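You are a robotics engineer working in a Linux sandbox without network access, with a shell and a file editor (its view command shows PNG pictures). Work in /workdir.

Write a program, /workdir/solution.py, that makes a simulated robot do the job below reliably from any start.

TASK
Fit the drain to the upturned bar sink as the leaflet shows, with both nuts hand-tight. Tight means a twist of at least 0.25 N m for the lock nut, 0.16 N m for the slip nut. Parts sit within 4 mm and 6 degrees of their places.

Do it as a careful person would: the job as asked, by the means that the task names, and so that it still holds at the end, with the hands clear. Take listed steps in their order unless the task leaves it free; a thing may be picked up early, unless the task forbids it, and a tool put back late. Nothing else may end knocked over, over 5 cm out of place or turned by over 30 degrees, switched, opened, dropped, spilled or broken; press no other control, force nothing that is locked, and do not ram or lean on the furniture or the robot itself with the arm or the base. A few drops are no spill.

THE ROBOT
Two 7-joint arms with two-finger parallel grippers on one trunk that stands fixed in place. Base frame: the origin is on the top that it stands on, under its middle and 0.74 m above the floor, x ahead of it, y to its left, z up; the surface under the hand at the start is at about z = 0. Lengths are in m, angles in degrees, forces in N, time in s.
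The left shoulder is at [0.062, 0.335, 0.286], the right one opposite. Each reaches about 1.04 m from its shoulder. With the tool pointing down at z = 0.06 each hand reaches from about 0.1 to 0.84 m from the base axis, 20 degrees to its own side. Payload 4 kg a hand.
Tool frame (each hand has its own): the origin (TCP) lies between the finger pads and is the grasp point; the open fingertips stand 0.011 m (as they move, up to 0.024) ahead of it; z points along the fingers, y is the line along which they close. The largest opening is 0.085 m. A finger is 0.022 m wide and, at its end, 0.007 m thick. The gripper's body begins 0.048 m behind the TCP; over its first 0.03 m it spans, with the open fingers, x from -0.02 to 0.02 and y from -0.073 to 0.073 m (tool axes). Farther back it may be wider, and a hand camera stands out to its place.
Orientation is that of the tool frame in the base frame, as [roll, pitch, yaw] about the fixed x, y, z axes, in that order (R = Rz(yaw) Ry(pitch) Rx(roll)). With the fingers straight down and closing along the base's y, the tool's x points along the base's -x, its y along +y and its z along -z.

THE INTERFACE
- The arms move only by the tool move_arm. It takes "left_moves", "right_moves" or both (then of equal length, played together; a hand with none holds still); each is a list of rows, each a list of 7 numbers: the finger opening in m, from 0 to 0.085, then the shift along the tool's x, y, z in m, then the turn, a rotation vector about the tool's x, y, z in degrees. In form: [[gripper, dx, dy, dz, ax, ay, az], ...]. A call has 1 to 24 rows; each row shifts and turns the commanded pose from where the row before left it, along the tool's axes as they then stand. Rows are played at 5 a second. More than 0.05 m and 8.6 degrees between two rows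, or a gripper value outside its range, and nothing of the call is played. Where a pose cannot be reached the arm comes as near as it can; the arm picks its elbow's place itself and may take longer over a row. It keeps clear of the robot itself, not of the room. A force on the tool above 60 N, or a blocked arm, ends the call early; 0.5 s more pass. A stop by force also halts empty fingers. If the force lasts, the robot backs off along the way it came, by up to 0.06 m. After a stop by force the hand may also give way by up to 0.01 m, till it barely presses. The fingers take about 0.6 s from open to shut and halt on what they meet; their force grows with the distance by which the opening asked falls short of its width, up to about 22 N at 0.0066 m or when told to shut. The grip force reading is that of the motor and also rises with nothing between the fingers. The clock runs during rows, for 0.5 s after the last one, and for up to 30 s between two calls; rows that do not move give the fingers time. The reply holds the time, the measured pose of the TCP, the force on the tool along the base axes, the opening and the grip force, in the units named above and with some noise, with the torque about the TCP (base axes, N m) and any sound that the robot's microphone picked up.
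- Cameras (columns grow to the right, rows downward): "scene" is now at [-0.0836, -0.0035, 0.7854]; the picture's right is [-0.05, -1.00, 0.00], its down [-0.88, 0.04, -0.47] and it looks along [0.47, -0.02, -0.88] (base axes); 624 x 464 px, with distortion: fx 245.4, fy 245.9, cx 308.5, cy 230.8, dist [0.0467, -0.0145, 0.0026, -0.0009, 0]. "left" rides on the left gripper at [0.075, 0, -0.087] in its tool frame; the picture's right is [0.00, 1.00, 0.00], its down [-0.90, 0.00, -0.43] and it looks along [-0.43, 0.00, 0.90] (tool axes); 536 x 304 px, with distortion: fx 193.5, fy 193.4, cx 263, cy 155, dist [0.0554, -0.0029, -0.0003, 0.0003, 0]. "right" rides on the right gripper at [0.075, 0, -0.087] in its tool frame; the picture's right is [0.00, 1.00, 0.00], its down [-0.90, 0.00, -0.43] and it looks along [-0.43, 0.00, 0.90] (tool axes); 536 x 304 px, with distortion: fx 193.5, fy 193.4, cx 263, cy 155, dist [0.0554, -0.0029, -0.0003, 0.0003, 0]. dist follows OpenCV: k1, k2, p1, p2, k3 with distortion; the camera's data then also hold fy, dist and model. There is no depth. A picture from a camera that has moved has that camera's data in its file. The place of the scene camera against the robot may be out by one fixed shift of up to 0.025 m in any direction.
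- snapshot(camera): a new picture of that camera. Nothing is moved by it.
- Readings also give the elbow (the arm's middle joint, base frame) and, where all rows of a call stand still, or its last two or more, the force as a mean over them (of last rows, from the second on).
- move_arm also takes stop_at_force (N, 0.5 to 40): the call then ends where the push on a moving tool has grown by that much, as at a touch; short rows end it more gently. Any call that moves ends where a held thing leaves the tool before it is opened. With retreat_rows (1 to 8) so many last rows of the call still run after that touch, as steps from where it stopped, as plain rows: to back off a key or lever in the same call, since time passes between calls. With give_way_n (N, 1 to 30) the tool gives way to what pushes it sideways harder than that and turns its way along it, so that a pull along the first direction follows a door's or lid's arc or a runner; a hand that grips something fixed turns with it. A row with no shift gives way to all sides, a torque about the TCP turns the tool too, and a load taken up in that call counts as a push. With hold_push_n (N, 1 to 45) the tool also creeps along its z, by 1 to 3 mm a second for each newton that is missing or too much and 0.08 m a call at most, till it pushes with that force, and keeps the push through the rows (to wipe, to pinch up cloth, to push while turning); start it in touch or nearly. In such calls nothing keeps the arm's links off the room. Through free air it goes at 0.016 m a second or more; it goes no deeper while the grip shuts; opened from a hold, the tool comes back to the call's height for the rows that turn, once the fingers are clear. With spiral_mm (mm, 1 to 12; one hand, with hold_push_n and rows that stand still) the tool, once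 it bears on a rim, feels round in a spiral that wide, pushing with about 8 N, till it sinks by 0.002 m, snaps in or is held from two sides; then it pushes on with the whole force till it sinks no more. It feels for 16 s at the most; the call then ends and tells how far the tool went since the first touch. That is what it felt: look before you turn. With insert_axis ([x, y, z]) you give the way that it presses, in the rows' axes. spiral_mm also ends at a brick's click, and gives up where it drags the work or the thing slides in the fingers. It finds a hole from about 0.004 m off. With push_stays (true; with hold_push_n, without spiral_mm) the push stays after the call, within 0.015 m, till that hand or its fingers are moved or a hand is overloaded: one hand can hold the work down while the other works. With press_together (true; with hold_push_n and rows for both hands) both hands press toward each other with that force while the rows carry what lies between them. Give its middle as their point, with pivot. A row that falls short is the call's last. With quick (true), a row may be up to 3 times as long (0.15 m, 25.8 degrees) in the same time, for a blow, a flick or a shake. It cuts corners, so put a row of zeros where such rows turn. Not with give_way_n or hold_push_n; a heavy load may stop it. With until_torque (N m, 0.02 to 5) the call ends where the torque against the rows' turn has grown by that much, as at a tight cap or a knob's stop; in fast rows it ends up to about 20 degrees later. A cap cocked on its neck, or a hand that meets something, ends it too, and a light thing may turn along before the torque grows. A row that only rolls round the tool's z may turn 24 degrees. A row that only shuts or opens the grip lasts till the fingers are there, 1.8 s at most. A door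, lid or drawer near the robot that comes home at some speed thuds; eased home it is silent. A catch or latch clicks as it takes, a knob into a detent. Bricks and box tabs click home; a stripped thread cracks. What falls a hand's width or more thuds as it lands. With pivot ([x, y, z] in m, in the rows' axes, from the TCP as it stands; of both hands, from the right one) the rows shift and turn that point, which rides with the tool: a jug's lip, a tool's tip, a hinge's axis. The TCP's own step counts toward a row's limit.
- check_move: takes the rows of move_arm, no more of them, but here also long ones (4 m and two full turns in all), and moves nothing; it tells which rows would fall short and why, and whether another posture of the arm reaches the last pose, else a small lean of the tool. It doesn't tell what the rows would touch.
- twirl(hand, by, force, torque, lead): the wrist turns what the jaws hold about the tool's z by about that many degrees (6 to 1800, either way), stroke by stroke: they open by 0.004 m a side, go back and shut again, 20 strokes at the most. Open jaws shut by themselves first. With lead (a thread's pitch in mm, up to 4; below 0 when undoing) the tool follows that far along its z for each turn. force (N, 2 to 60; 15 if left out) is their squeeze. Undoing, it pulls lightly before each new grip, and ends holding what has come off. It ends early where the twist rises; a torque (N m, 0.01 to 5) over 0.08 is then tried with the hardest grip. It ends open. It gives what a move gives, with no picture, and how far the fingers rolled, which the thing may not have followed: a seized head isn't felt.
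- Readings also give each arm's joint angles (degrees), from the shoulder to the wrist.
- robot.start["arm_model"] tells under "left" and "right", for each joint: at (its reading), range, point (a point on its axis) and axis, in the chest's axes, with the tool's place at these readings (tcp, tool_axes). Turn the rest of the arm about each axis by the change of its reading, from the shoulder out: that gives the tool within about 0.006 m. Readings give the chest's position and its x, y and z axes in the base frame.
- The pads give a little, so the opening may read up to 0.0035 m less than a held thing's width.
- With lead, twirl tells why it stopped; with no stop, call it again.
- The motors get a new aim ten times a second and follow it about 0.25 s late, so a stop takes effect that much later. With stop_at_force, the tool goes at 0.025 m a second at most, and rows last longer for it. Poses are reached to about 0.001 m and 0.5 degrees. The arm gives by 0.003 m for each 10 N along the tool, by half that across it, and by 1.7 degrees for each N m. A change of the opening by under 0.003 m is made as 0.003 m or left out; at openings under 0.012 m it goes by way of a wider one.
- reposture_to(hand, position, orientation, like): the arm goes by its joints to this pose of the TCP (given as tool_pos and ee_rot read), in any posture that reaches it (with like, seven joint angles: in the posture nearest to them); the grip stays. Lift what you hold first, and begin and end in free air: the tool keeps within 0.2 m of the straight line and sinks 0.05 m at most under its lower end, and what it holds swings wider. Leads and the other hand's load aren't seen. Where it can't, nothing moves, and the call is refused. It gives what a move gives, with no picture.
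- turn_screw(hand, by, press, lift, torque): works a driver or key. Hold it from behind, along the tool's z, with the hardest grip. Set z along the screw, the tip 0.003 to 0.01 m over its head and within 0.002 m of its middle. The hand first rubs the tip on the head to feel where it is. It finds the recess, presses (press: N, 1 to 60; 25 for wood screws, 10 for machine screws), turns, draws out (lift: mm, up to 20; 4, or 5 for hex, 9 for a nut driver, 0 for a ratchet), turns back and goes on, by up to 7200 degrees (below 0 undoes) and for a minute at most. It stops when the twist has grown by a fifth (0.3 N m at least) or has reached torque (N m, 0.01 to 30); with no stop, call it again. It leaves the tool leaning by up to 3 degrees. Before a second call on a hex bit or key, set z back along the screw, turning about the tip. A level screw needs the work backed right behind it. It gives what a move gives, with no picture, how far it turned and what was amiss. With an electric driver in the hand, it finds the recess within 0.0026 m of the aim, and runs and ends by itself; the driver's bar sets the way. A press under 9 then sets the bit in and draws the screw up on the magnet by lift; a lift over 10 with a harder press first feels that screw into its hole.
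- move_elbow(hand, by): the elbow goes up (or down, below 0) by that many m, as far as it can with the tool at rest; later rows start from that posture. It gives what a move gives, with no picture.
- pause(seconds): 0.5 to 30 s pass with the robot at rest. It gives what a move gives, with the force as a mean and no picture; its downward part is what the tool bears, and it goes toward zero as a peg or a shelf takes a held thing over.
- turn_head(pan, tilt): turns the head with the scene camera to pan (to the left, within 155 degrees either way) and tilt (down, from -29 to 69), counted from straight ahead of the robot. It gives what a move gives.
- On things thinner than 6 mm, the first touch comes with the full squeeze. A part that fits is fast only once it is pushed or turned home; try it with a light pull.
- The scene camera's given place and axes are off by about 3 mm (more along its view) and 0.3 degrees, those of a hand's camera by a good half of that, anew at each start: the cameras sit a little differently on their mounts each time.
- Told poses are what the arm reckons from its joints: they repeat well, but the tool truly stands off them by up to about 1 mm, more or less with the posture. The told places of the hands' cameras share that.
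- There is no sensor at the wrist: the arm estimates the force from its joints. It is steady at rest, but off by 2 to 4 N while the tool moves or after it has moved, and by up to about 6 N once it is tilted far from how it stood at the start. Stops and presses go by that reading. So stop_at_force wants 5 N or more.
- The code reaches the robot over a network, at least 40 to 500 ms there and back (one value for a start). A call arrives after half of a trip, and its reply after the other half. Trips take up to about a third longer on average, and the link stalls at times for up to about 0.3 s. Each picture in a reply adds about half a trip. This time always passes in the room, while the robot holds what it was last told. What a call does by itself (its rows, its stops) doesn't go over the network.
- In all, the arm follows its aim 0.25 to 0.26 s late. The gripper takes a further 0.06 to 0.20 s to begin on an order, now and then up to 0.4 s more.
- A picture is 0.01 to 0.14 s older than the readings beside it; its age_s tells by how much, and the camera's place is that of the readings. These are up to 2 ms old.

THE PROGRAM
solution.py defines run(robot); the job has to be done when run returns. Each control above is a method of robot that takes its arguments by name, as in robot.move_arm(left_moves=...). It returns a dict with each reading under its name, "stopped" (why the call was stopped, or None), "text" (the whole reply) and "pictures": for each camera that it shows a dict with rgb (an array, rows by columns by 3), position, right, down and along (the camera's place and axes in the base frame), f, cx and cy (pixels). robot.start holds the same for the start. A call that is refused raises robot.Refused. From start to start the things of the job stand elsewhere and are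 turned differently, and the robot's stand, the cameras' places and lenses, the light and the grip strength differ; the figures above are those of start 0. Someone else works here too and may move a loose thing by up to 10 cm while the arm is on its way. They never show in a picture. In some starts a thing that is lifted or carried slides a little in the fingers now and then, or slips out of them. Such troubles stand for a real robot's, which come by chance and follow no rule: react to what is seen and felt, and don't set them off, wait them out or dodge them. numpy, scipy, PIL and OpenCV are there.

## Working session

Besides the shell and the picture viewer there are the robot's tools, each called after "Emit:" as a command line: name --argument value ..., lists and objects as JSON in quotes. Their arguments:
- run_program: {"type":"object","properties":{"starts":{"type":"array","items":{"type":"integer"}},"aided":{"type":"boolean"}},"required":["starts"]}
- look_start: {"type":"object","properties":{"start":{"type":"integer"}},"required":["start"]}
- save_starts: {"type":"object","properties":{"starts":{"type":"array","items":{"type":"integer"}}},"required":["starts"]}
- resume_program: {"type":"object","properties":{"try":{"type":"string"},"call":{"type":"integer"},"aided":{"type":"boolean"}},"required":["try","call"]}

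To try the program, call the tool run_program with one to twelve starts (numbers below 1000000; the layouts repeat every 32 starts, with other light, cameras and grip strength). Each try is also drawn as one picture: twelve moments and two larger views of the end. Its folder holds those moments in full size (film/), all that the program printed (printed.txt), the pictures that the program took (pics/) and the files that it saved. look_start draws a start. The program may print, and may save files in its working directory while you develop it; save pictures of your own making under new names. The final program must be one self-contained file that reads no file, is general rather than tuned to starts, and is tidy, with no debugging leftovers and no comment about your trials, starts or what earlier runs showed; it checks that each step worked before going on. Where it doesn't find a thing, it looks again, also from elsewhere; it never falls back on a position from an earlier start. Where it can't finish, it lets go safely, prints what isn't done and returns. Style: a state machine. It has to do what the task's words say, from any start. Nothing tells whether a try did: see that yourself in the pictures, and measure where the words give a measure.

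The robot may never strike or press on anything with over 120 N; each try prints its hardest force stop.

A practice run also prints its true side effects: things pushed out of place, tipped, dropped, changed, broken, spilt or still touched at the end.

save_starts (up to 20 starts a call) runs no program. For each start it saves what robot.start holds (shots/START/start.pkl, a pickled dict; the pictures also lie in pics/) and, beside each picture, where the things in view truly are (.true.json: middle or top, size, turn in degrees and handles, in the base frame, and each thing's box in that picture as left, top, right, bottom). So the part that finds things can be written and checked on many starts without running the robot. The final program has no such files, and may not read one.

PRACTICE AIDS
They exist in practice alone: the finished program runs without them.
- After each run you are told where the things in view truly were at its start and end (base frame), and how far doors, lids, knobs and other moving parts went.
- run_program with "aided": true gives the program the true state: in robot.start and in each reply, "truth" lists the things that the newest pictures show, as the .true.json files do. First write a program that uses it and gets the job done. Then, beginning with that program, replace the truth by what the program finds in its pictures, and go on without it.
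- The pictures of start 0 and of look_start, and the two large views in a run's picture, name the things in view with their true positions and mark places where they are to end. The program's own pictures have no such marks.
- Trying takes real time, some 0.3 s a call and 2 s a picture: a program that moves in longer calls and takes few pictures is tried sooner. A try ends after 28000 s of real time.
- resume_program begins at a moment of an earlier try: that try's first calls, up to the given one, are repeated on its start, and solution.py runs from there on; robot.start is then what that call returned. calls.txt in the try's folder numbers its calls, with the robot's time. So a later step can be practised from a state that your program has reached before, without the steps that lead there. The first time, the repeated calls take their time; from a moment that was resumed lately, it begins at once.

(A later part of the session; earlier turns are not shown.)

```bash
cd /workdir && cat src/a_geom.py src/b_things.py
```

```text
"""Fit the strainer drain to the upturned bar sink, in the leaflet's order.

Every part of the drain is a turned shape, so it is found by matching the outline of its
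profile to the pictures. The sink is found by the two dark pads beside its outlet.
Lengths are in m and angles in degrees, in the base frame unless stated otherwise.
"""
import itertools
from collections import Counter
from contextlib import suppress
from dataclasses import dataclass

import cv2
import numpy as np
from scipy import ndimage
from scipy.spatial import ConvexHull
from scipy.spatial.transform import Rotation

UP = np.array([0.0, 0.0, 1.0])
HANDS = ("left", "right")


# ---------------------------------------------------------------------------- geometry

def rating(pair):
    """Pairs of a rating and a thing are compared by this."""
    return pair[0]


def length(v):
    return np.linalg.norm(v, axis=-1)


def unit(v):
    return v / (length(v)[..., None] + 1e-12)


def heading(angle):
    return np.array([np.cos(np.radians(angle)), np.sin(np.radians(angle)), 0.0])


def bearing(v):
    return np.degrees(np.arctan2(v[1], v[0]))


def wrap(angle):
    return (angle + 180) % 360 - 180


def angle_between(a, b):
    return np.degrees(np.arccos(np.clip(unit(a) @ unit(b), -1, 1)))


def turn(vector):
    """The rotation matrix of a rotation vector in degrees."""
    return cv2.Rodrigues(np.radians(np.asarray(vector, float)))[0]


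def frame_along(axis):
    """Axes whose z is the given direction."""
    side = unit(np.cross(axis, [0.0, 1.0, 0.0] if abs(axis[1]) < 0.9 else [1.0, 0.0, 0.0]))
    return np.column_stack([side, np.cross(axis, side), axis])


def tipped_to(axis):
    """The least rotation that takes the vertical to this direction."""
    return turn(unit(np.cross(UP, axis)) * angle_between(UP, axis))


def grid(reach, step, axes):
    """Shifts along two axes, within reach."""
    steps = np.arange(-round(reach / step), round(reach / step) + 1) * step
    return np.array(list(itertools.product(steps, steps))) @ np.asarray(axes, float)


def attitude(yaw, lean=0.0):
    """Tool axes: fingers down, camera toward yaw, then leaned about the closing line.

    A positive lean swings the fingers toward yaw and so raises the camera."""
    ahead = heading(yaw)
    return np.column_stack([ahead, np.cross(-UP, ahead), -UP]) @ turn([0, lean, 0])


def circle(radius, z, count=8):
    return np.array([radius * heading(a) + z * UP for a in np.arange(count) * 360 / count])


@dataclass
class Pose:
    p: np.ndarray
    R: np.ndarray

    def outward(self, points):
        """From this pose's axes to those that it is given in."""
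        return np.asarray(points) @ self.R.T + self.p

    def inward(self, points):
        return (np.asarray(points) - self.p) @ self.R

    def moved(self, shift):
        return Pose(self.p + shift, self.R)

    def carrying(self, other):
        return Pose(self.outward(other.p), self.R @ other.R)

    def seen_from(self, other):
        return Pose(other.inward(self.p), other.R.T @ self.R)

    def toward(self, other, share):
        swing = Rotation.from_matrix(self.R.T @ other.R).as_rotvec(degrees=True)
        return Pose(self.p + share * (other.p - self.p), self.R @ turn(share * swing))

    def apart(self, other):
        """Distance and angle to another pose."""
        cosine = (np.trace(self.R.T @ other.R) - 1) / 2
        return length(other.p - self.p), np.degrees(np.arccos(np.clip(cosine, -1, 1)))

    @property
    def axis(self):
        return self.R[:, 2]

    @property
    def yaw(self):
        return bearing(self.R[:, 1]) + 90

    @property
    def lean(self):
        return np.degrees(np.arctan2(self.axis @ heading(self.yaw), -self.axis[2]))


# ---------------------------------------------------------------------------- the things

SINK_TOP = 0.127
SINK_HALF = (0.124, 0.116)                  # half width of the bowl at the table and on top
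RIM_TOP, RIM_WIDTH = 0.003, 0.026           # the flat rim on which the bowl stands
PAD_SPAN, PAD_HALF = (0.0647, 0.0985), 0.0596  # a pad's distances from the outlet; half length
REST_TOP = 0.018
OUTLET_TOP = 0.193
PITCH = 0.0022

# Weights of red, green and blue that make a material stand out, and the level it passes.
TINTS = {"black": ((-0.33, -0.33, -0.33), -0.75), "dark": ((-0.33, -0.33, -0.33), -9.0),
         "red": ((1.0, -1.5, 0.0), 0.05), "brass": ((0.0, 1.0, -1.2), -0.15),
         "blue": ((-1.2, 0.0, 1.0), 0.05), "bright": ((0.0, 0.0, 1.0), 0.0),
         "light": ((0.25, 0.4, 0.35), 0.0), "grey": ((-0.6, 0.0, 1.0), 0.0)}


@dataclass(eq=False)
class Part:
    """A turned part. Its origin is the middle of its foot, the right way up.

    A face with a tone below 0 is in the dark unless the part is upside down."""
    name: str
    tint: str
    profile: tuple      # corners (radius, height, tone of the face to the next corner)
    seat: float         # height of its foot where it is put on
    width: float = 0.0  # what the jaws close on
    grip: float = 0.0   # height of the fingertips over its foot

    def __post_init__(self):
        self.profile = np.array(self.profile, float)
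        corners = self.profile[:, :2]
        self.radius, self.height = corners.max(axis=0)
        self.cloud = np.vstack([circle(r, z, 12)       # points all over its surface
                                for a, b in zip(corners, np.roll(corners, -1, axis=0))
                                for r, z in np.linspace(a, b, int(length(b - a) / 0.012) + 2)[1:]])

    def radius_at(self, z):
        """The outer radius at these heights; zero above and below the part."""
        outside = self.profile[1:self.profile[:, 1].argmax() + 1]
        return np.interp(z, outside[:, 1], outside[:, 0], left=0, right=0)


def band(inner, outer, height, wall=1.0):
    return (inner, 0, 1), (outer, 0, wall), (outer, height, 1), (inner, height, wall)


OUTLET = Part("outlet", "bright", ((0, 0, 1), (0.0425, 0, 1), (0.0425, 0.010, 1),
                                   (0.023, 0.037, 1), (0.023, 0.066, 1), (0, 0.066, 1)), SINK_TOP)
GASKET = Part("rubber gasket", "black", band(0.043, 0.0538, 0.003), 0.127, 0.011)
RING = Part("friction ring", "red", band(0.043, 0.054, 0.002), 0.130, 0.011)
SHELL = Part("lock shell", "bright",
             ((0.044, 0, 1), (0.053, 0, 1), (0.053, 0.004, 1), (0.0287, 0.0335, 0.6), (0.0287, 0.042, 1),
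              (0.024, 0.042, 0), (0.024, 0.0335, -0.6), (0.044, 0.009, -0.6)), 0.132, 0.057, 0.033)
LOCK_NUT = Part("lock nut", "brass", band(0.0242, 0.027, 0.009, 0.5), 0.183, 0.057, 0.0015)
WASHER = Part("tailpiece washer", "blue",
              ((0.0152, 0, 1), (0.0166, 0, 0.8), (0.0166, 0.002, 1), (0.0222, 0.002, 0.8),
               (0.0222, 0.0035, 1), (0.0166, 0.0035, 0.8), (0.0166, 0.0115, 1),
               (0.0152, 0.0115, 0.8)), 0.191, 0.034, 0.0053)
TAILPIECE = Part("tailpiece", "bright",
                 ((0.0164, 0, 1), (0.022, 0, 0.6), (0.022, 0.002, 0.6), (0.0185, 0.002, 0.6),
                  (0.0185, 0.076, 1), (0.0164, 0.076, 0.2)), 0.195, 0.037, 0.045)
SLIP_NUT = Part("slip nut", "bright",
                ((0.0232, 0, 1), (0.0263, 0, 0), (0.0263, 0.015, 1), (0.02, 0.015, 0),
                 (0.02, 0.012, 0.5), (0.0232, 0.012, 0)), 0.192, 0.057, 0.003)
PARTS = (GASKET, RING, SHELL, LOCK_NUT, WASHER, TAILPIECE, SLIP_NUT)
RINGS = (GASKET, RING)
PERCHED = (TAILPIECE, SLIP_NUT)     # these go onto a part that only lies loose in its place
WALL, WALL_WIDTH = 0.0485, 0.011    # mean radius and width of a ring's wall, and of the shell's lip
ROLLING = {TAILPIECE: 90, SHELL: 126}       # tilt of the parts that can lie on their sides
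NUTS = (LOCK_NUT, SLIP_NUT)
TIGHT_SEAT = {LOCK_NUT: 0.174, SLIP_NUT: 0.185}


def upright(pose):
    return pose.axis[2] > 0.7


def on_side(pose):
    return abs(pose.axis[2]) < 0.7


def on_sink(pose):
    return pose.p[2] > SINK_TOP - 0.02


def pinched(part, pose):
    """Whether a part is too wide for the jaws as it lies, and so is taken by its wall."""
    return part in RINGS or (part is SHELL and pose.axis[2] < 0)


def span(part, pose):
    """What the jaws close on when they take a part as it lies."""
    if pinched(part, pose):
        return WALL_WIDTH
    return part.width if upright(pose) or part is not WASHER else 2 * part.radius


def cast(part, origin, rays):
    """How far along each ray the part is met (in its own frame), and that face's tone."""
    r0, z0, tone = part.profile.T[:, :, None]
    r1, z1, _ = np.roll(part.profile, -1, axis=0).T[:, :, None]
    flat = z0 == z1
    with np.errstate(all="ignore"):
        t = (z0 - origin[2]) / rays[:, 2]
        r = np.hypot(origin[0] + t * rays[:, 0], origin[1] + t * rays[:, 1])
        depth = np.where(flat & ((r - r0) * (r - r1) <= 0) & (t > 0), t, np.inf)
        slope = (r1 - r0) / (z1 - z0)
        level = r0 + slope * (origin[2] - z0)
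        a = rays[:, 0] ** 2 + rays[:, 1] ** 2 - (slope * rays[:, 2]) ** 2
        b = rays[:, :2] @ origin[:2] - slope * rays[:, 2] * level
        root = np.sqrt(b * b - a * (origin[:2] @ origin[:2] - level ** 2))
        for t in ((-b - root) / a, (-b + root) / a):
            z = origin[2] + t * rays[:, 2]
            met = ~flat & ((z - z0) * (z - z1) <= 0) & (t > 0) & (t < depth)
            depth = np.where(met, t, depth)
    nearest = depth.min(axis=0)
    return nearest, np.where(np.isfinite(nearest), tone[depth.argmin(axis=0), 0], 0.0)


@dataclass
class Outline:
    """Points on visible edges, in the thing's own frame."""
    points: np.ndarray
    tangents: np.ndarray
    falls: np.ndarray   # the way across the edge in which the tint gets weaker
    free: np.ndarray    # true where the edge borders on whatever lies behind the thing
    tint: str           # that sets the thing off from what lies behind it

    def only(self, keep):
        return Outline(self.points[keep], self.tangents[keep], self.falls[keep], self.free[keep], self.tint)


def part_outline(part, pose, eye, others=(), spacing=0.003):
    """The edges of a part that show from eye; others are (part, pose) that may hide it."""
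    origin = pose.inward(eye)
    points, tangents = [], []
    for (r0, z0, _), (r1, z1, _) in zip(part.profile, np.roll(part.profile, -1, axis=0)):
        angles = np.arange(0, 2 * np.pi, spacing / r0)
        spokes = np.column_stack([np.cos(angles), np.sin(angles), 0 * angles])
        points.append(r0 * spokes + z0 * UP)
        tangents.append(np.cross(UP, spokes))
        if abs(z1 - z0) < spacing:
            continue
        cosine = (r0 + (r1 - r0) / (z1 - z0) * (origin[2] - z0)) / (length(origin[:2]) + 1e-9)
        for side in (-1, 1) if abs(cosine) < 1 else ():
            spoke = heading(bearing(origin) + side * np.degrees(np.arccos(cosine)))
            start, run = r0 * spoke + z0 * UP, (r1 - r0) * spoke + (z1 - z0) * UP
            shares = np.arange(spacing / 2, length(run), spacing)[:, None] / length(run)
            points.append(start + shares * run)
            tangents.append(np.tile(unit(run), (len(shares), 1)))
    points, tangents = np.vstack(points), np.vstack(tangents)
    rays = points - origin
    across = unit(np.cross(rays, tangents))
    sides = np.vstack([rays - 1e-4 * across, rays + 1e-4 * across])
    depth, tone = cast(part, origin, sides)
    tone = np.abs(tone) if pose.axis[2] < 0 else np.maximum(tone, 0)
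    tint = part.tint
    if on_side(pose):       # its faces are lit differently, and steel mirrors the table
        tone, tint = np.ceil(tone), "grey" if tint == "bright" and not on_sink(pose) else tint
    for other, at in others:
        hidden = cast(other, at.inward(eye), sides @ pose.R.T @ at.R)[0] < 0.995 * depth
        depth[hidden], tone[hidden] = np.inf, 0.0
    (depth_a, depth_b), (tone_a, tone_b) = depth.reshape(2, -1), tone.reshape(2, -1)
    keep = np.abs(np.minimum(depth_a, depth_b) - 1) * length(rays) < 0.004
    keep &= np.abs(tone_a - tone_b) > 0.3
    falls = across * np.sign(tone_a - tone_b)[:, None]
    return Outline(points, tangents, falls, np.isinf(np.maximum(depth_a, depth_b)), tint).only(keep)


def pad_outline(sink, eye, others=(), spacing=0.004):
    """The edges of the sink's two pads; the sink's x runs from the outlet to a pad."""
    rows = []
    for side in (-1, 1):
        for x, fall in zip(PAD_SPAN, (-1, 1)):
            rows += [(side * x, y, 0.0008, 0, 1, 0, side * fall, 0, 0)
                     for y in np.arange(0.004 - PAD_HALF, PAD_HALF - 0.003, 1.5 * spacing)]
        for end in (-1, 1):
            rows += [(side * x, end * PAD_HALF, 0.0008, 1, 0, 0, 0, end, 0)
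                     for x in np.arange(PAD_SPAN[0] + 0.003, PAD_SPAN[1] - 0.002, spacing / 2)]
    points, tangents, falls = np.hsplit(np.array(rows, float), 3)
    keep = np.ones(len(points), bool)
    for other, at in others:
        keep &= cast(other, at.inward(eye), (sink.outward(points) - eye) @ at.R)[0] > 1
    return Outline(points, tangents, falls, np.ones(len(points), bool), "dark").only(keep)


# ---------------------------------------------------------------------------- the gripper

WIDEST = 0.085
PAD_WIDTH = 0.022
PALM = -0.048
CAMERA = np.array([0.075, 0.0, -0.087])
CAMERA_VIEW = unit(np.array([-0.43, 0.0, 0.90]))


def fingertip(opening):
    """How far the fingertips stand ahead of the TCP."""
    return np.interp(opening, [0, 0.02, 0.034, 0.044, 0.058, 0.07, 0.085],
                     [0.024, 0.0243, 0.0232, 0.0222, 0.0195, 0.0165, 0.011])


def gripper_blocks(opening):
    """Corners of the convex blocks of the fingers, knuckles and palm, in the tool frame."""
    tip, inner = fingertip(opening), opening / 2
    knuckle = 0.056 + 0.2 * opening
    slices = (((0.011, inner, inner + 0.007, tip), (0.012, inner, inner + 0.015, tip - 0.02),
               (0.013, inner, inner + 0.018, tip - 0.04)),
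              ((0.02, inner, inner + 0.024, tip - 0.04), (0.02, 0.01, knuckle, tip - 0.066),
               (0.02, 0.01, knuckle, -0.078)),
              ((0.02, 0, 0.04, PALM), (0.036, 0, 0.04, -0.08)))
    return [np.array([(sx * x, side * y, z) for x, y0, y1, z in block
                      for sx in (-1, 1) for y in (y0, y1)])
            for block in slices for side in (-1, 1)]
```

```bash
cd /workdir && cat src/c_vision.py src/d_room.py
```

```text
# ---------------------------------------------------------------------------- pictures

TABLE_COLOUR = np.array([1.25, 1.0, 0.74], np.float32)     # where grey has equal channels


class Picture:
    """A colour-balanced picture and its camera. mount corrects the camera's told place."""

    def __init__(self, data, mount, hand=None, opening=None):
        self.told = Pose(np.array(data["position"], float),
                         np.column_stack([data[k] for k in ("right", "down", "along")]))
        self.focal = np.array([data["f"], data.get("fy", data["f"])])
        self.middle = np.array([data["cx"], data["cy"]])
        self.lens = np.array(data.get("dist", np.zeros(5)), float)
        self.hand, self.opening = hand, opening
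        self.remount(mount)
        self.size = np.array(data["rgb"].shape[1::-1])
        self.cover = np.zeros(data["rgb"].shape[:2], np.uint8)      # 1 gripper, 2 border
        if hand is not None:
            for block in gripper_blocks(opening):
                corners = self.pixels(hand.outward(block), clip=False).round().astype(np.int32)
                cv2.fillConvexPoly(self.cover, cv2.convexHull(corners), 1)
            self.cover = cv2.dilate(self.cover, np.ones((5, 5), np.uint8))
        self.cover = np.pad(self.cover[3:-3, 3:-3], 3, constant_values=2)
        self.balance(data["rgb"].astype(np.float32) + 1)
        self.slopes = {}

    def remount(self, mount):
        self.camera = self.told.carrying(Pose(mount[:3], turn(mount[3:])))

    def balance(self, rgb):
        """Scale the colours by the table's, and note where the bare table shows."""
        soft = cv2.blur(rgb, (3, 3))
        red, blue = np.log(soft[..., 0] / soft[..., 1]), np.log(soft[..., 2] / soft[..., 1])
        brown = (red > 0.1) & (red < 0.45) & (blue < -0.15) & (blue > -0.55) & (soft[..., 1] > 45)
        table = np.median(soft[brown], axis=0) if brown.mean() > 0.02 else 115 * TABLE_COLOUR
        self.colour = rgb * (TABLE_COLOUR / table)
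        self.table = ((np.abs(red - np.log(table[0] / table[1])) < 0.075)
                      & (np.abs(blue - np.log(table[2] / table[1])) < 0.12)
                      & (np.abs(np.log(soft[..., 1] / table[1])) < 0.45))

    def pixels(self, points, clip=True):
        local = self.camera.inward(points)
        depth = np.maximum(local[..., 2], 1e-3)
        x, y = local[..., 0] / depth, local[..., 1] / depth
        r2 = np.minimum(x * x + y * y, 3.0)
        k1, k2, p1, p2, k3 = self.lens
        scale = 1 + r2 * (k1 + r2 * (k2 + r2 * k3)) + 2 * (p1 * y + p2 * x) * (r2 < 3)
        uv = np.stack([x * scale + p2 * r2, y * scale + p1 * r2], -1) * self.focal + self.middle
        return np.clip(uv, 0, self.size - 1) if clip else uv

    def at(self, image, uv):
        index = (uv + 0.5).astype(np.intp)
        return image[index[..., 1], index[..., 0]]

    def sees(self, points, uv=None):
        """Which points are in the picture and not behind the gripper."""
        cover = self.at(self.cover, self.pixels(points) if uv is None else uv)
        if self.hand is None:
            return cover == 0
        between_jaws = np.abs((points - self.hand.p) @ self.hand.R[:, 1]) < self.opening / 2
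        return cover <= between_jaws

    def shows_table(self, points):
        """Whether bare table shows where these points would be."""
        return np.mean(self.sees(points) & self.at(self.table, self.pixels(points))) > 0.8

    def bare(self, strict):
        """Where the table shows in whole patches; with strict, not printed card of its colour."""
        bare, size = self.table & (self.cover == 0), 5
        if strict:
            shade = cv2.GaussianBlur(np.log(self.colour[..., 1]), (0, 0), 1.0)
            bare &= np.hypot(*np.gradient(shade)) < 0.06
            size = 11 if self.hand is None else 25
        return cv2.morphologyEx(bare.astype(np.uint8), cv2.MORPH_OPEN, np.ones((size, size), np.uint8)) > 0

    def ground(self, z, step):
        """Points on the level z, one for each step x step pixels."""
        uv = np.mgrid[2:self.size[0] - 2:step, 2:self.size[1] - 2:step].reshape(2, -1).T
        uv = uv[self.at(self.cover, uv) == 0]
        matrix = np.array([[self.focal[0], 0, self.middle[0]], [0, self.focal[1], self.middle[1]],
                           [0, 0, 1]])
        flat = cv2.undistortPoints(uv[:, None].astype(float), matrix, self.lens)[:, 0]
        rays = np.column_stack([flat, np.ones(len(flat))]) @ self.camera.R.T
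        rays = rays[unit(rays)[:, 2] < -0.3]
        return self.camera.p + rays * ((z - self.camera.p[2]) / rays[:, 2:])

    def tinted(self, tint):
        return self.colour @ np.array(TINTS[tint][0], np.float32)

    def slope(self, tint):
        """Per pixel, the way in which the tint falls off: a vector of length 0 to 1."""
        if tint not in self.slopes:
            field = cv2.GaussianBlur(np.maximum(self.tinted(tint), TINTS[tint][1]), (0, 0), 0.8)
            fall = -np.dstack(np.gradient(field)[::-1])
            weak = 0.05 if tint in ("bright", "dark", "light") else 0.02
            self.slopes[tint] = fall / np.hypot(length(fall), weak)[..., None]
        return self.slopes[tint]

    def trace(self, outline, pose):
        """An outline's pixels, and its normals toward the weaker tint."""
        uv, along, across = (self.pixels(pose.outward(outline.points + 1e-4 * step), clip=False)
                             for step in (0, outline.tangents, outline.falls))
        normals = unit(along - uv) @ np.array([[0.0, 1.0], [-1.0, 0.0]])
        return uv, normals * np.sign(np.sum(normals * (across - uv), axis=1))[:, None]

    def amid_table(self, outline, pose):
        """Whether bare table shows along most of an outline."""
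        uv, normals = self.trace(outline.only(outline.free & self.sees(pose.outward(outline.points))), pose)
        return self.at(self.table, np.clip(uv + 4 * normals, 0, self.size - 1)).sum() > 0.6 * len(uv)

    def match(self, outline, pose, shifts=np.zeros((1, 3)), either=False):
        """How well the outline lies on edges, from 0 to 1, for each shift of the pose.

        With either, a border against the background may be darker or brighter."""
        if len(outline.points) < 8:
            return np.zeros(len(shifts))
        points = pose.outward(outline.points) + shifts[:, None]
        uv, normals = self.pixels(points), self.trace(outline, pose)[1]
        agree = np.zeros(uv.shape[:2])
        for name, own in ((outline.tint, outline.free), ("light", ~outline.free)):
            agree[:, own] = np.sum(self.at(self.slope(name), uv[:, own]) * normals[own], axis=-1)
        agree = np.where(outline.free & either, np.abs(agree), agree)
        seen = self.sees(points, uv)
        return np.sum(agree * seen, axis=1) / np.maximum(seen.sum(axis=1), 0.5 * len(normals))

    def edges(self, outline, pose, reach, either=False):
        """The edges within reach pixels of an outline: model points, pixels and normals."""
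        outline = outline.only(self.sees(pose.outward(outline.points)))
        uv, normals = self.trace(outline, pose)
        steps = np.arange(-reach - 1, reach + 1.1, 0.5)
        line = uv[:, None] + steps[:, None] * normals[:, None]
        values = np.where(outline.free[:, None], *(
            ndimage.map_coordinates(cv2.GaussianBlur(self.tinted(name), (0, 0), 0.6),
                                    [line[..., 1], line[..., 0]], order=1)
            for name in (outline.tint, "light")))
        fall, steps = values[:, :-2] - values[:, 2:], steps[1:-1]
        fall = np.where((outline.free & either)[:, None], np.abs(fall), fall)
        peaks = (fall[:, 1:-1] >= fall[:, :-2]) & (fall[:, 1:-1] > fall[:, 2:]) & (fall[:, 1:-1] > 0.025)
        merit = peaks * np.sqrt(np.abs(fall[:, 1:-1])) / (1 + (steps[1:-1] / reach) ** 2)
        best, found = merit.argmax(axis=1) + 1, peaks.any(axis=1)
        before, top, after = (fall[np.arange(len(uv)), best + k] for k in (-1, 0, 1))
        offset = steps[best] + 0.25 * (before - after) / np.minimum(before - 2 * top + after, -1e-9)
        return outline.points[found], (uv + offset[:, None] * normals)[found], normals[found]


def solve(misses, x, spread):
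    """Robust least squares on misses in pixels, with a prior of that spread about zero."""
    for _ in range(4):
        miss = misses(x)
        slopes = np.column_stack([(misses(x + step) - miss) * 100 for step in np.diag(spread / 100)])
        weighted = slopes.T / (1 + (miss / 0.6) ** 2)
        x = x - spread * np.linalg.solve(weighted @ slopes + 2 * np.eye(len(x)),
                                         weighted @ miss + 2 * x / spread)
    return x


def edge_misses(picture, pose, edges):
    points, uv, normals = edges
    return np.sum((picture.pixels(pose.outward(points), clip=False) - uv) * normals, axis=1)


def nudged(pose, x, axes=np.eye(3), pivot=np.zeros(3)):
    """The pose shifted by x[:3] and turned by x[3:] along axes, about a point of its own."""
    R = turn(axes @ x[3:]) @ pose.R
    return Pose(pose.outward(pivot) + axes @ x[:3] - R @ pivot, R)


def fit(picture, outline_at, guess, spread, axes=np.eye(3), pivot=np.zeros(3), either=False):
    """Draw a pose onto the edges in a picture. Gives its match and the pose."""
    x, spread, pose = np.zeros(6), np.maximum(spread, 1e-6), guess
    for reach in (3, 2, 1.5):
        edges = picture.edges(outline_at(pose), pose, reach, either)
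        x = solve(lambda x: edge_misses(picture, nudged(guess, x, axes, pivot), edges), x, spread)
        pose = nudged(guess, x, axes, pivot)
    return picture.match(outline_at(pose), pose, either=either)[0], pose


def fit_part(picture, part, guess, spread, others=(), axes=np.eye(3), either=False):
    return fit(picture, lambda pose: part_outline(part, pose, picture.camera.p, others, 0.002),
               guess, spread, axes, part.height / 2 * UP, either)


def misfit(picture, part, pose):
    """The mean distance of a part's outline from the edges, in pixels: a finer test than a match."""
    outline = part_outline(part, pose, picture.camera.p, (), 0.002)
    misses = np.abs(edge_misses(picture, pose, picture.edges(outline, pose, 3)))
    return 2 - np.sum(np.maximum(2 - misses, 0)) / max(picture.sees(pose.outward(outline.points)).sum(), 1)


def search_sink(picture):
    """Where in a picture the sink's top is most likely to be."""
    cell, half = 0.004, 28
    x, y = np.mgrid[-0.2:1.0:cell, -0.8:0.8:cell]
    level = np.dstack([x, y, np.full_like(x, SINK_TOP)])
    uv = picture.pixels(level).astype(np.float32)
    flat = cv2.remap(np.minimum(picture.tinted("bright"), 1.6), uv[..., 0], uv[..., 1],
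                     cv2.INTER_LINEAR)
    flat[~picture.sees(level)] = 1.0
    offsets = np.dstack(np.mgrid[-half:half + 1, -half:half + 1]) * cell
    best = (-np.inf, None)
    for yaw in range(0, 180, 5):
        out, along = np.abs(offsets @ heading(yaw)[:2]), np.abs(offsets @ heading(yaw + 90)[:2])
        pads = (out > PAD_SPAN[0]) & (out < PAD_SPAN[1]) & (along < PAD_HALF)
        steel = ~pads & (np.maximum(out, along) < 0.108) & (length(offsets) > 0.06)
        dark, bright, square = (cv2.filter2D(image, -1, (mask / mask.sum()).astype(np.float32))
                                for image, mask in ((flat, pads), (flat, steel), (flat ** 2, steel)))
        merit = bright - dark - np.sqrt(np.maximum(square - bright ** 2, 0))
        peak = np.unravel_index(merit.argmax(), merit.shape)
        if merit[peak] > best[0]:
            best = (merit[peak], Pose(level[peak], turn(yaw * UP)))
    return best[1]


def lying(part, middle, axis):
    """The pose of a part with this axis that rests on the level of middle, below that point."""
    R = frame_along(axis)
    rise = np.max(-(part.profile[:, 1] - part.height / 2) * axis[2]
                  + part.profile[:, 0] * length(axis[:2]))
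    return Pose(middle + rise * UP - part.height / 2 * axis, R)


def search_part(picture, part, axis, spots):
    """The best few of the spots for a part that rests there with this axis: match and pose."""
    if not len(spots):
        return []
    either = spots[0, 2] >= SINK_TOP - 0.001
    tiles = (picture.pixels(spots) // 64) @ [1, 100]
    merit = np.zeros(len(spots))
    for tile in np.unique(tiles):
        here = np.flatnonzero(tiles == tile)
        middle = spots[here].mean(axis=0)
        pose = lying(part, middle, axis)
        outline = part_outline(part, pose, picture.camera.p, (), part.radius / 4.5)
        merit[here] = picture.match(outline, pose, spots[here] - middle, either)
    poses = []
    while len(poses) < 6 and merit.max() > 0.28:
        best = spots[merit.argmax()]
        poses.append((merit.max(), lying(part, best, axis)))
        merit[length(spots - best) < 0.015] = 0
    return poses


# ---------------------------------------------------------------------------- the room

def rod(start, end, radius):
    """A cylinder, as foot, axis, length and radius, that covers both ends."""
    axis = unit(end - start)
    return start - radius * axis, axis, length(end - start) + 2 * radius, radius


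def cylinders(part, pose):
    """Cylinders that together cover a part."""
    found = []
    for (r0, z0, _), (r1, z1, _) in zip(part.profile, part.profile[1:]):
        pieces = 0 if z1 <= z0 else 1 if r0 == r1 else 3
        for k in range(pieces):
            radius = max(r0 + (r1 - r0) * k / pieces, part.width / 2)
            found.append((pose.outward((z0 + (z1 - z0) * k / pieces) * UP), pose.axis,
                          (z1 - z0) / pieces, radius))
    return found


def cylinder_gap(points, foot, axis, extent, radius):
    offset = points - foot
    along = offset @ axis
    aside = np.sqrt(np.maximum(np.sum(offset * offset, axis=-1) - along ** 2, 0))
    return np.hypot(np.maximum(aside - radius, 0), np.maximum(np.maximum(-along, along - extent), 0))


def excess(value, scale):
    return (np.maximum(value, 0) / scale) ** 2


class Room:
    """What is known to stand where, and where the pictures have shown free space."""
    CELL = 0.0125
    CORNER = np.array([-0.5, -1.0])
    LEVELS = np.array([0.0, 0.04, 0.09, 0.14, 0.20, 0.30])
    SINKAGE = 0.004     # fingertips may come this much nearer to what a part lies on

    def __init__(self, shoulders, pan):
        self.shoulders, self.pan = shoulders, pan
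        self.sink = None
        self.fitted = {}        # part on the outlet: height of its foot
        self.loose = {}         # other part: its pose
        self.last_seen = {}     # part: where to begin looking for it
        self.lifted = set()     # parts that may have fallen onto the sink
        self.cells = np.pad(np.dstack(np.mgrid[:128, :160]) * self.CELL + self.CORNER,
                            ((0, 0), (0, 0), (0, 1)))
        self.free = np.zeros((len(self.LEVELS) - 1, 128, 160), bool)
        self.bounds = self.leeway = None

    def on_outlet(self, z):
        return Pose(np.array([*self.sink.p[:2], z]), np.eye(3))

    def stack(self, without=None):
        return [(part, self.on_outlet(z)) for part, z in {OUTLET: SINK_TOP, **self.fitted}.items()
                if part is not without]

    def stack_top(self):
        return max(pose.p[2] + part.height for part, pose in self.stack())

    def on_drain(self, part, pose):
        """Whether a loose part is round the outlet or on it."""
        return length((pose.outward(part.height / 2 * UP) - self.sink.p)[:2]) < 0.02 + part.radius

    def beside_sink(self, points):
        """How far points lie outside the bowl's wall; negative within it."""
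        half = np.interp(points[..., 2], (0, SINK_TOP), SINK_HALF)[..., None]
        over = np.abs(self.sink.inward(points)[..., :2]) - half + 0.04
        return length(np.maximum(over, 0)) - 0.04

    def ground(self, point):
        """The level of the sink, its rim or the table below a point."""
        beside = self.beside_sink(point)
        return SINK_TOP if beside < 0 < point[2] - 0.1 else RIM_TOP if beside < RIM_WIDTH else 0.0

    def depth_within(self, points, without=None):
        """How deep points would be within the sink or the drain; the drain's mouth is open."""
        z, stack = points[:, 2], self.stack(without)
        girth = np.max([part.radius_at(z - pose.p[2]) for part, pose in stack], axis=0)
        in_drain = np.minimum(girth - length((points - self.sink.p)[:, :2]),
                              max(pose.p[2] + part.height for part, pose in stack) - 0.008 - z)
        return np.maximum(in_drain, np.minimum(-self.beside_sink(points), SINK_TOP - z))

    def behind_sink(self, points, eye):
        rays = eye - points
        return np.any([(self.beside_sink(points + rays * ((z - points[:, 2:]) / rays[:, 2:])) < 0)
                       & (points[:, 2] < z - 0.01) for z in (0.04, 0.08, SINK_TOP)], axis=0)

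    def screens(self, part):
        """The things that may hide a part, or be mistaken for it."""
        return self.stack(without=part) + [(other, pose) for other, pose in self.loose.items()
                                           if other is not part and other in (SHELL, TAILPIECE)]

    def trunk(self):
        ahead = heading(self.pan)
        return [(np.zeros(3), UP, 0.09, 0.052),
                rod(0.045 * ahead + 0.1 * UP, -0.085 * ahead + 0.1 * UP, 0.028),
                rod(0.1 * UP, -0.17 * ahead + 0.78 * UP, 0.024)]

    def gaps(self, points, without=None, extra=()):
        """The distances of points from the sink and from each other solid thing."""
        solids = [self.trunk(), [c for item in self.stack(without) for c in cylinders(*item)]]
        solids += [[(shoulder * [1, 1, 0], UP, 0.34, 0.048)] for shoulder in self.shoulders]
        solids += [cylinders(part, pose) for part, pose in self.loose.items() if part is not without]
        solids += [list(extra)] if extra else []
        above = points[..., 2] - SINK_TOP + self.SINKAGE
        return np.array([np.hypot(np.maximum(self.beside_sink(points), 0), np.maximum(above, 0))]
                        + [np.min([cylinder_gap(points, *c) for c in solid], axis=0)
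                           for solid in solids])

    def note(self, picture):
        """Whatever lies between a camera and bare table is free, and so is the air above it."""
        for level, z in enumerate(self.LEVELS[:-1]):
            uv = picture.pixels(self.cells + z * UP)
            self.free[level:] |= picture.at(picture.bare(strict=z < 0.08), uv)
        patches = ndimage.label(ndimage.binary_opening(self.free[0], np.ones((3, 3))))[0]
        areas = np.bincount(patches.ravel()) * (np.arange(patches.max() + 1) > 0)
        table = self.cells[areas[patches] > 0.2 * areas.max()]
        around = [shoulder + circle(0.15, 0) for shoulder in self.shoulders]
        self.bounds = ConvexHull(np.vstack([table] + around)[:, :2]).equations
        known = self.beside_sink(self.cells) < 0.035
        for place, radius in ([(s, 0.07) for s in self.shoulders] + [(np.zeros(3), 0.12)]
                              + [(pose.p, part.radius + 0.025) for part, pose in self.loose.items()]):
            known |= length((self.cells - place)[..., :2]) < radius
        known |= self.inside(self.cells) < 0
        self.leeway = np.array([ndimage.distance_transform_edt(free | known) * self.CELL
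                                for free in self.free])

    def inside(self, points):
        """How far points lie within the table's edge, beyond which there may be a wall."""
        return -np.max(points[..., :2] @ self.bounds[:, :2].T + self.bounds[:, 2], axis=-1)

    def clearings(self, near):
        """Spots of bare table with room all round, nearest first."""
        roomy = ndimage.distance_transform_edt(self.free[0]) * self.CELL > 0.075
        spots = self.cells[::3, ::3][roomy[::3, ::3]]
        spots = spots[(self.gaps(spots).min(axis=0) > 0.09) & (self.inside(spots) > 0.12)]
        return spots[np.argsort(length(spots - near))]

    def unknown(self, points, radii):
        """On each level, how near each set of balls comes to what is not known to be free."""
        cell = np.clip(np.round((points[..., :2] - self.CORNER) / self.CELL).astype(int), 0,
                       np.array(self.free.shape[1:]) - 1)
        level = np.searchsorted(self.LEVELS[1:], points[..., 2] - radii)
        return np.array([np.where(level == k, leeway[cell[..., 0], cell[..., 1]] - radii, 1.0).min(axis=-1)
                         for k, leeway in enumerate(self.leeway)]).clip(min=0)
```

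```bash
cd /workdir/dev && cat t.py; echo ------; cat z_dev.py; echo -----; cat ds.py; echo ----; cat resume.py x11.py drops.py; cat build.sh show.sh ev.sh
```

```text
from ds import *
def v(s): return np.array(eval(s))
ims=[]
for run in [x for x in RUNS if x[:3] in('053','085')]:
    L={r['n']:r for r in load(run)}; st=None
    for l in open('/workdir/runs/%s/dev.txt'%run):
        m=re.match(r'== (\w+) \[(.*)\]',l)
        if m: st=m.groups(); n=None
        if st!=('place','slip nut'): continue
        m=re.search(r'(\d+) locate_sink True (\[.*?\])',l)
        if m and n is None: n=int(m.group(1)); s=v(m.group(2))/1000
        m=re.search(r'feel_toward (\w+) left (\[.*?\]).*foot (.*)',l)
        if m:
            r=L[n]; p=rpic(r); room=rroom(r); room.sink=Pose(np.array([*s,SINK_TOP]),room.sink.R)
            held=p.hand.carrying(Pose(*r['held'])); seat=room.on_outlet(TAILPIECE.seat); ax=attitude(p.hand.yaw)
            def outline(pose):
                o=part_outline(TAILPIECE,pose,p.camera.p,[(SLIP_NUT,held)],0.002)
                return o.only((o.points[:,2]>0.075)&(length(o.points[:,:2])<0.017))
            sh=grid(0.004,0.0005,LEVEL); me=p.match(outline(seat),seat,sh)
            mt,pose=fit(p,outline,seat.moved(sh[me.argmax()]),(0.003,0.003,0,0,0,0))
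            d=(pose.p-seat.p)@ax*1000
            mn,nut=fit_part(p,SLIP_NUT,held,(0.0015,0.0015,0,0,0,0),(),ax,True)
            e=(nut.p-held.p)@ax*1000
            print(run,'%.2f'%mn,'tube-sink',np.round(d[:2],1),'nut-held',np.round(e[:2],1),'nut-tube',np.round(e-d,1)[:2],'CATCH'*(float(m.group(3))>0.24))
            break
------


# ======== development harness
import pickle, time, traceback
_print = print
def print(*a, **k):
    with open('dev.txt', 'a') as f: _print(*a, file=f, **k)
DEV = dict(truth={}, n=0, job=None, log=[], state='')
_call = Link.call
def call(self, control, **a):
    r = _call(self, control, **a)
    DEV['n'] += 1
    if control == 'snapshot':
        DEV['truth'] = {t['name'].replace('flanged ', ''): t for t in r.get('truth', [])}
    elif control != 'check_move':
        ex = [l for l in r['text'].split('\n') if not l.startswith(('clock','left_','right_','chest','head pan','taken','left joints','right joints'))]
        if ex: print('     >>', DEV['n'], control, [e[:110] for e in ex])
    elif 'fall short' in r['text']:
        print('     >> check', r['text'][-150:].replace('\n', ' '))
    return r
Link.call = call
_pinit = Picture.__init__
def pinit(self, data, mount, hand=None, opening=None):
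    _pinit(self, data, mount, hand, opening)
    job = DEV['job']; self.truth = DEV['truth']
    ok, jpg = cv2.imencode('.png', data['rgb'])
    d = {k: v for k, v in data.items() if k != 'rgb'}
    rec = dict(n=DEV['n'], state=DEV['state'], data=d, png=jpg, mount=mount, hand=None if hand is None else (hand.p, hand.R), opening=opening, truth=self.truth,
               part=job.undone[0].name if job.undone else None, arm=job.arm.name, load=bool(job.arm.load), held=None if job.arm.held is None else (job.arm.held.p, job.arm.held.R),
               sink=None if job.room.sink is None else (job.room.sink.p, job.room.sink.R), fitted={p.name: z for p, z in job.room.fitted.items()})
    with open('log.pkl', 'ab') as f: pickle.dump(rec, f)
Picture.__init__ = pinit
def mm(v): return np.round(np.asarray(v) * 1000, 1).tolist()
def err(part, pose, picture):
    t = picture.truth.get(part.name)
    s = 'at %s tilt %.0f' % (mm(pose.p), angle_between(pose.axis, UP))
    if t: s += ' err %s (true tilt %s)' % (mm(pose.outward(part.height / 2 * UP) - t['centre']), t['tilt'])
    return s
def hook(name, show):
    f = globals()[name]
    def g(*a, **k):
        r = f(*a, **k); s = show(r, *a, **k)
        if s: print('   ', DEV['n'], name, s)
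        return r
    globals()[name] = g
def _sink(r, room, picture, held=()):
    t = picture.truth.get('bar sink')
    return '%s %s yaw %.1f' % (r, mm(room.sink.p[:2]) if room.sink else None, bearing(room.sink.R[:, 0]) if room.sink else 0) + (' err %s' % mm(room.sink.p[:2] - t['centre'][:2]) if t and r else '')
hook('locate_sink', _sink)
hook('mount_error', lambda r, room, v: 'NONE (does not show)' if r is None else '%d views %s %s sink %s' % (len(v), mm(r[:3]), np.round(r[3:], 2), mm(room.sink.p[:2])))
def _best(r, room, picture, part, near=None, reach=0, thorough=False, shun=(), witness=None):
    m, pose = r; mine = part is DEV['job'].part
    t = picture.truth.get(part.name)
    good = pose is not None and t and length(pose.outward(part.height / 2 * UP) - t['centre']) < (0.01 if picture.hand is not None else 0.04)
    if not mine and (m < (0.6 if picture.hand is not None else 0.4) or good or not picture.truth): return
    return '%s e%d %.2f %s' % (part.name + ' W' * bool(witness), 1 + 2 * thorough, m, err(part, pose, picture) if pose else (t and (t['centre'], t['tilt'])))
hook('best_match', _best)
_again = Job.look_again
def again(self, picture, sure, enough):
    m, p = fit_resting(self.room, picture, self.part, self.room.loose[self.part])
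    print('   ', DEV['n'], 'again %.2f' % m, err(self.part, p, picture))
    return _again(self, picture, sure, enough)
Job.look_again = again
def _held(r, picture, part, held):
    pose = picture.hand.carrying(r)
    return 'kept ' + err(part, pose, picture) if r is held else 'SLIDE %s %.1f  %s' % (mm(r.p - held.p), angle_between(r.axis, held.axis), err(part, pose, picture))
hook('fit_held', _held)
def _seat(r, room, picture, part):
    t = picture.truth.get(part.name)
    return '%s %s' % (part.name, r and '%s tilt %.0f' % (mm(r.p - room.on_outlet(part.seat).p), angle_between(r.axis, UP))) + (' true %s %s tilt %s yaw %s' % (t['centre'], t['foot_top_z'], t['tilt'], t['yaw']) if t else '')
hook('fit_seated', _seat)
def method(cls, name, show):
    f = getattr(cls, name)
    def g(self, *a, **k):
        r = f(self, *a, **k); print('   ', DEV['n'], self.name, name, show(self, r, *a, **k)); return r
    setattr(cls, name, g)
method(Arm, 'travel', lambda s, r, *a, **k: '%s yaw %.0f lean %.0f q %s' % (np.round(r.p, 3), wrap(r.yaw), r.lean, np.round(s.reading('joint angles')).astype(int).tolist()))
method(Arm, 'feel_toward', lambda s, r, goal, *a, **k: '%s left %s F %s' % (r, mm(goal.p - s.pose.p), s.reading('wrist_force')) + (' foot %.4f' % s.pose.outward(s.held.p)[2] if s.load else ''))
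method(Arm, 'grasp', lambda s, r, *a: 'opening %.4f force %s held %s slant %.0f' % (s.opening, s.reading('grasp_force'), mm(s.held.p), s.slant))
method(Arm, 'stroke', lambda s, r, *a: '%.0f %s opening %.4f Mz %s F %s q %s' % (r[0], r[1], s.opening, s.reading('moment')[2], s.reading('wrist_force'), np.round(s.joints[4:]).astype(int).tolist()))
def state(name):
    f = getattr(Job, name)
    def g(self):
        DEV['state'] = name
        print('== %s [%s] call %d t=%.0f' % (name, self.undone[0].name if self.undone else '', DEV['n'], self.link.readings['clock']))
        return f(self)
    setattr(Job, name, g)
for n in 'survey find pick set_aside place check fetch press_ring tighten_lock_nut tighten_slip_nut confirm recover finish give_up'.split():
    if hasattr(Job, n): state(n)
def run(robot):
    job = DEV['job'] = Job(robot)
    try:
        if 'dev_main' in globals(): dev_main(job)
        else: job.run()
    except Exception:
        print(traceback.format_exc()[-1500:]); _print(traceback.format_exc()[-600:])
    _print(*[l[:90] for l in open('dev.txt').read().split('\n') if l.startswith(('Setback', 'The ', 'Not done', 'RES'))][-14:], sep='\n')
ALL = {}
def true_gaps(arm, pose):
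    corners = gripper_blocks(arm.jaws_width())
    if arm.load: corners += [arm.held.outward(circle(r, z)) for r, z, _ in arm.load.profile[1::2]]
    balls = np.vstack([np.pad(np.vstack(corners), ((0, 0), (0, 1))), HAND_BALLS])
    w = pose.outward(-WRIST * UP); e = arm.elbows(w)
    P = np.vstack([pose.outward(balls[:, :3]), np.linspace(e, w, 5)]); r = np.append(balls[:, 3], [0.045] * 5)
    out = {}
    for name, t in ALL.items():
        q = (P - t['centre']) @ turn(t['yaw'] * UP); h = np.array(t['size']) / 2
        if name == 'drain leaflet':
            d = np.stack([np.abs(q[:, 0]) - h[0], (np.abs(q[:, 1]) - h[1] * (1 - P[:, 2] / 0.265)) * 0.94, P[:, 2] - 0.265], 1)
        elif name == 'sink clip carton' or (name in ('tailpiece', 'lock shell') and DEV['job'].undone and name != DEV['job'].part.name and name not in [p.name for p in DEV['job'].room.fitted] and t['centre'][2] < 0.06):
            d = np.abs(q) - h
        else: continue
        out[name] = np.min(length(np.maximum(d, 0)) - r)
    return out
_follow = Arm.follow
def follow(self, poses, *a, **k):
    ALL.update(DEV['truth']); worst = {}
    for a0, b0 in zip([self.aim] + poses, poses):
        for s in (0.5, 1):
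            for name, g in true_gaps(self, a0.toward(b0, s)).items():
                if g < worst.get(name, (0.02 if name[0] in 'ds' else 0.006,))[0]: worst[name] = (round(g, 3), np.round(b0.p, 3).tolist())
    if worst: print('   ## NEAR', DEV['n'], self.name, DEV['state'], worst)
    return _follow(self, poses, *a, **k)
Arm.follow = follow
-----
import sys,glob,json,re,os,time,cv2,numpy as np
sys.path.insert(0,'/workdir/dev')
from mont import mont
src=''.join(open(f).read() for f in sorted(glob.glob('/workdir/src/[a-z]_*.py')))
exec(compile(src,'sol','exec'))
A0=np.column_stack([[0,1,0],[-0.9026,0,-0.4307],[-0.4307,0,0.9026]])
NAMES={p.name:p for p in PARTS}; NAMES['flanged tailpiece']=TAILPIECE
def pic(f,opening=0.085,mount=np.zeros(6)):
    d=json.load(open(f.replace('.png','.json'))); d['rgb']=cv2.imread(f)[:,:,::-1].copy()
    hand=None
    if 'scene' not in f:
        R=np.column_stack([d[k] for k in('right','down','along')])@A0.T
        hand=Pose(np.array(d['position'])-R@CAMERA,R)
    p=Picture(d,mount,hand,opening); p.bgr=d['rgb'][:,:,::-1].copy(); p.f=f
    return p
def truth(k):
    T={}
    for c in('scene','left','right'):
        for t in json.load(open('/workdir/shots/%d/pics/000_%s.true.json'%(k%32,c)))['things']: T[t['name']]=t
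    return T
def draw(p,items,s=4,half=60,centre=None,mask=True):
    im=cv2.resize(p.bgr,None,fx=s,fy=s,interpolation=cv2.INTER_CUBIC)
    if mask:
        for c in cv2.findContours(cv2.resize((p.cover==0).astype(np.uint8),None,fx=s,fy=s,interpolation=0),cv2.RETR_LIST,cv2.CHAIN_APPROX_NONE)[0]: cv2.polylines(im,[c],True,(255,255,0),1)
    U=[]
    for o,pose in items:
        uv,n=p.trace(o,pose);U.append(uv)
        for a,b in zip((uv+.5)*s-.5,n):
            cv2.circle(im,tuple(int(v*16) for v in a),14,(0,255,0),-1,cv2.LINE_AA,4)
    if centre is None:
        U=np.vstack(U);centre=(U.min(0)+U.max(0))/2
    if half is None: return im
    return cv2.getRectSubPix(im,(int(2*half*s),int(2*half*s)),tuple(float(v) for v in np.array(centre)*s))
import pickle
def load(run):
    out=[]
    with open(glob.glob('/workdir/runs/%s*/log.pkl'%run)[0],'rb') as f:
        while True:
            try: out.append(pickle.load(f))
            except EOFError: return out
def rpic(r):
    d=dict(r['data']); d['rgb']=cv2.imdecode(r['png'],1)
    p=Picture(d,r['mount'],None if r['hand'] is None else Pose(*r['hand']),r['opening']); p.bgr=d['rgb'][:,:,::-1].copy(); p.truth=r['truth']; p.n=r['n']
    return p
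def rroom(r):
    room=Room([np.array([.06,.33,.286]),np.array([.06,-.33,.286])],0); room.sink=Pose(*r['sink']); room.fitted={NAMES[k]:v for k,v in r['fitted'].items()}
    room.bounds=np.array([[1,0,-2.]]); return room
def tpose(r,part):
    t=r['truth'].get(part.name)
    return t and Pose(np.array(t['centre'])-part.height/2*UP,np.eye(3))
def crop(p,point,half=50,s=4):
    return draw(p,[],s,half,p.pixels(np.array(point)),False)

def checked(run,r):
    if r['state'] not in('check','confirm') or r['hand'] is None: return None
    if int(run[:3])>=23 and r['state']=='check' and r['fitted']: return NAMES[list(r['fitted'])[-1]]
    return r['part'] and NAMES[r['part']]
RUNS=sorted(os.path.basename(os.path.dirname(f)) for f in glob.glob('/workdir/runs/*/log.pkl'))
----
_J = Job.__init__
def _jinit(self, robot):
    if 'arm_model' not in robot.start:
        s = pickle.load(open('/workdir/shots/0/start.pkl', 'rb'))
        r = robot.pause(seconds=0.5)
        for k, v in r.items(): robot.start[k] = v
        for k in ('arm_model', 'head pan, tilt', 'chest position'): robot.start.setdefault(k, s[k])
    _J(self, robot)
    for arm in self.arms: arm.jaws = min(arm.opening, WIDEST)
Job.__init__ = _jinit
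DROPS = {}
def dev_main(job):
    skip_to(job, SLIP_NUT)
    job.run()
import random
RNG = random.Random()
_c2 = Link.call
def dropcall(self, control, **a):
    job = DEV['job']; arm = job.arm if job else None
    key = arm and arm.name + '_moves'
    if control == 'move_arm' and arm.load and DEV['state'] == 'place' and DROPS.get(arm.load.name, 0) > 0 and key in a and 'stop_at_force' not in a:
        rows = a[key]
        if RNG.random() < len(rows) / 16 or length((arm.pose.p - job.room.sink.p)[:2]) < 0.07:
            k = RNG.randrange(len(rows)); DROPS[arm.load.name] -= 1
            rows = [list(r) for r in rows[:k + 2]]
            for r in rows[k:]: r[0] = min(arm.opening + 0.008, WIDEST)
            _c2(self, control, **{key: rows})
            print('   ## DROP', arm.load.name, 'from', np.round(arm.pose.p, 3)); arm.aim = arm.pose
            return _c2(self, control, **{key: [[0.0] * 7]})
    return _c2(self, control, **a)
Link.call = dropcall
def skip_to(job, part):
    for p in PARTS[:PARTS.index(part)]:
        job.room.fitted[p] = TIGHT_SEAT.get(p, p.seat); job.tight.add(p); job.room.loose.pop(p, None); job.room.lifted.add(p)
#!/bin/bash
# build.sh final | dev [extra files]
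cd /workdir
if [ "$1" = final ]; then cat src/[a-z]_*.py > solution.py; else shift; cat src/[a-z]_*.py dev/z_dev.py "$@" > solution.py; fi
python3 -c "import ast;ast.parse(open('solution.py').read())" && wc -l solution.py
#!/bin/bash
# show.sh run [from-line-pattern]
grep -v -E "\['stops so far[^']*'\]" /workdir/runs/$1*/dev.txt | sed -e "s/'stops so far[^']*', //" | awk '/>> check/{c++; if(c>2) next} !/>> check/{c=0} {print}' | cut -c1-${W:-170}
#!/bin/bash
# ev.sh run : the notable events of a run
for d in /workdir/runs/$1*; do echo "--- $(basename $d)"; f=$d/dev.txt; [ -f $f ] || f=$d/printed.txt
sed -e "s/'stops so far[^']*', //" $f | grep -E "Setback|not in its|nowhere|does not|DROP|NEAR|Traceback|Error|limit|blocked|heard|fell short|feel_toward True left \[[^]]*, -?[0-9]{2,}\.[0-9]\]|Not done|== (set_aside|press_ring)" | grep -v "heard: thud', 'stopped" | cut -c1-${W:-140} | head -${N:-30}; done
```

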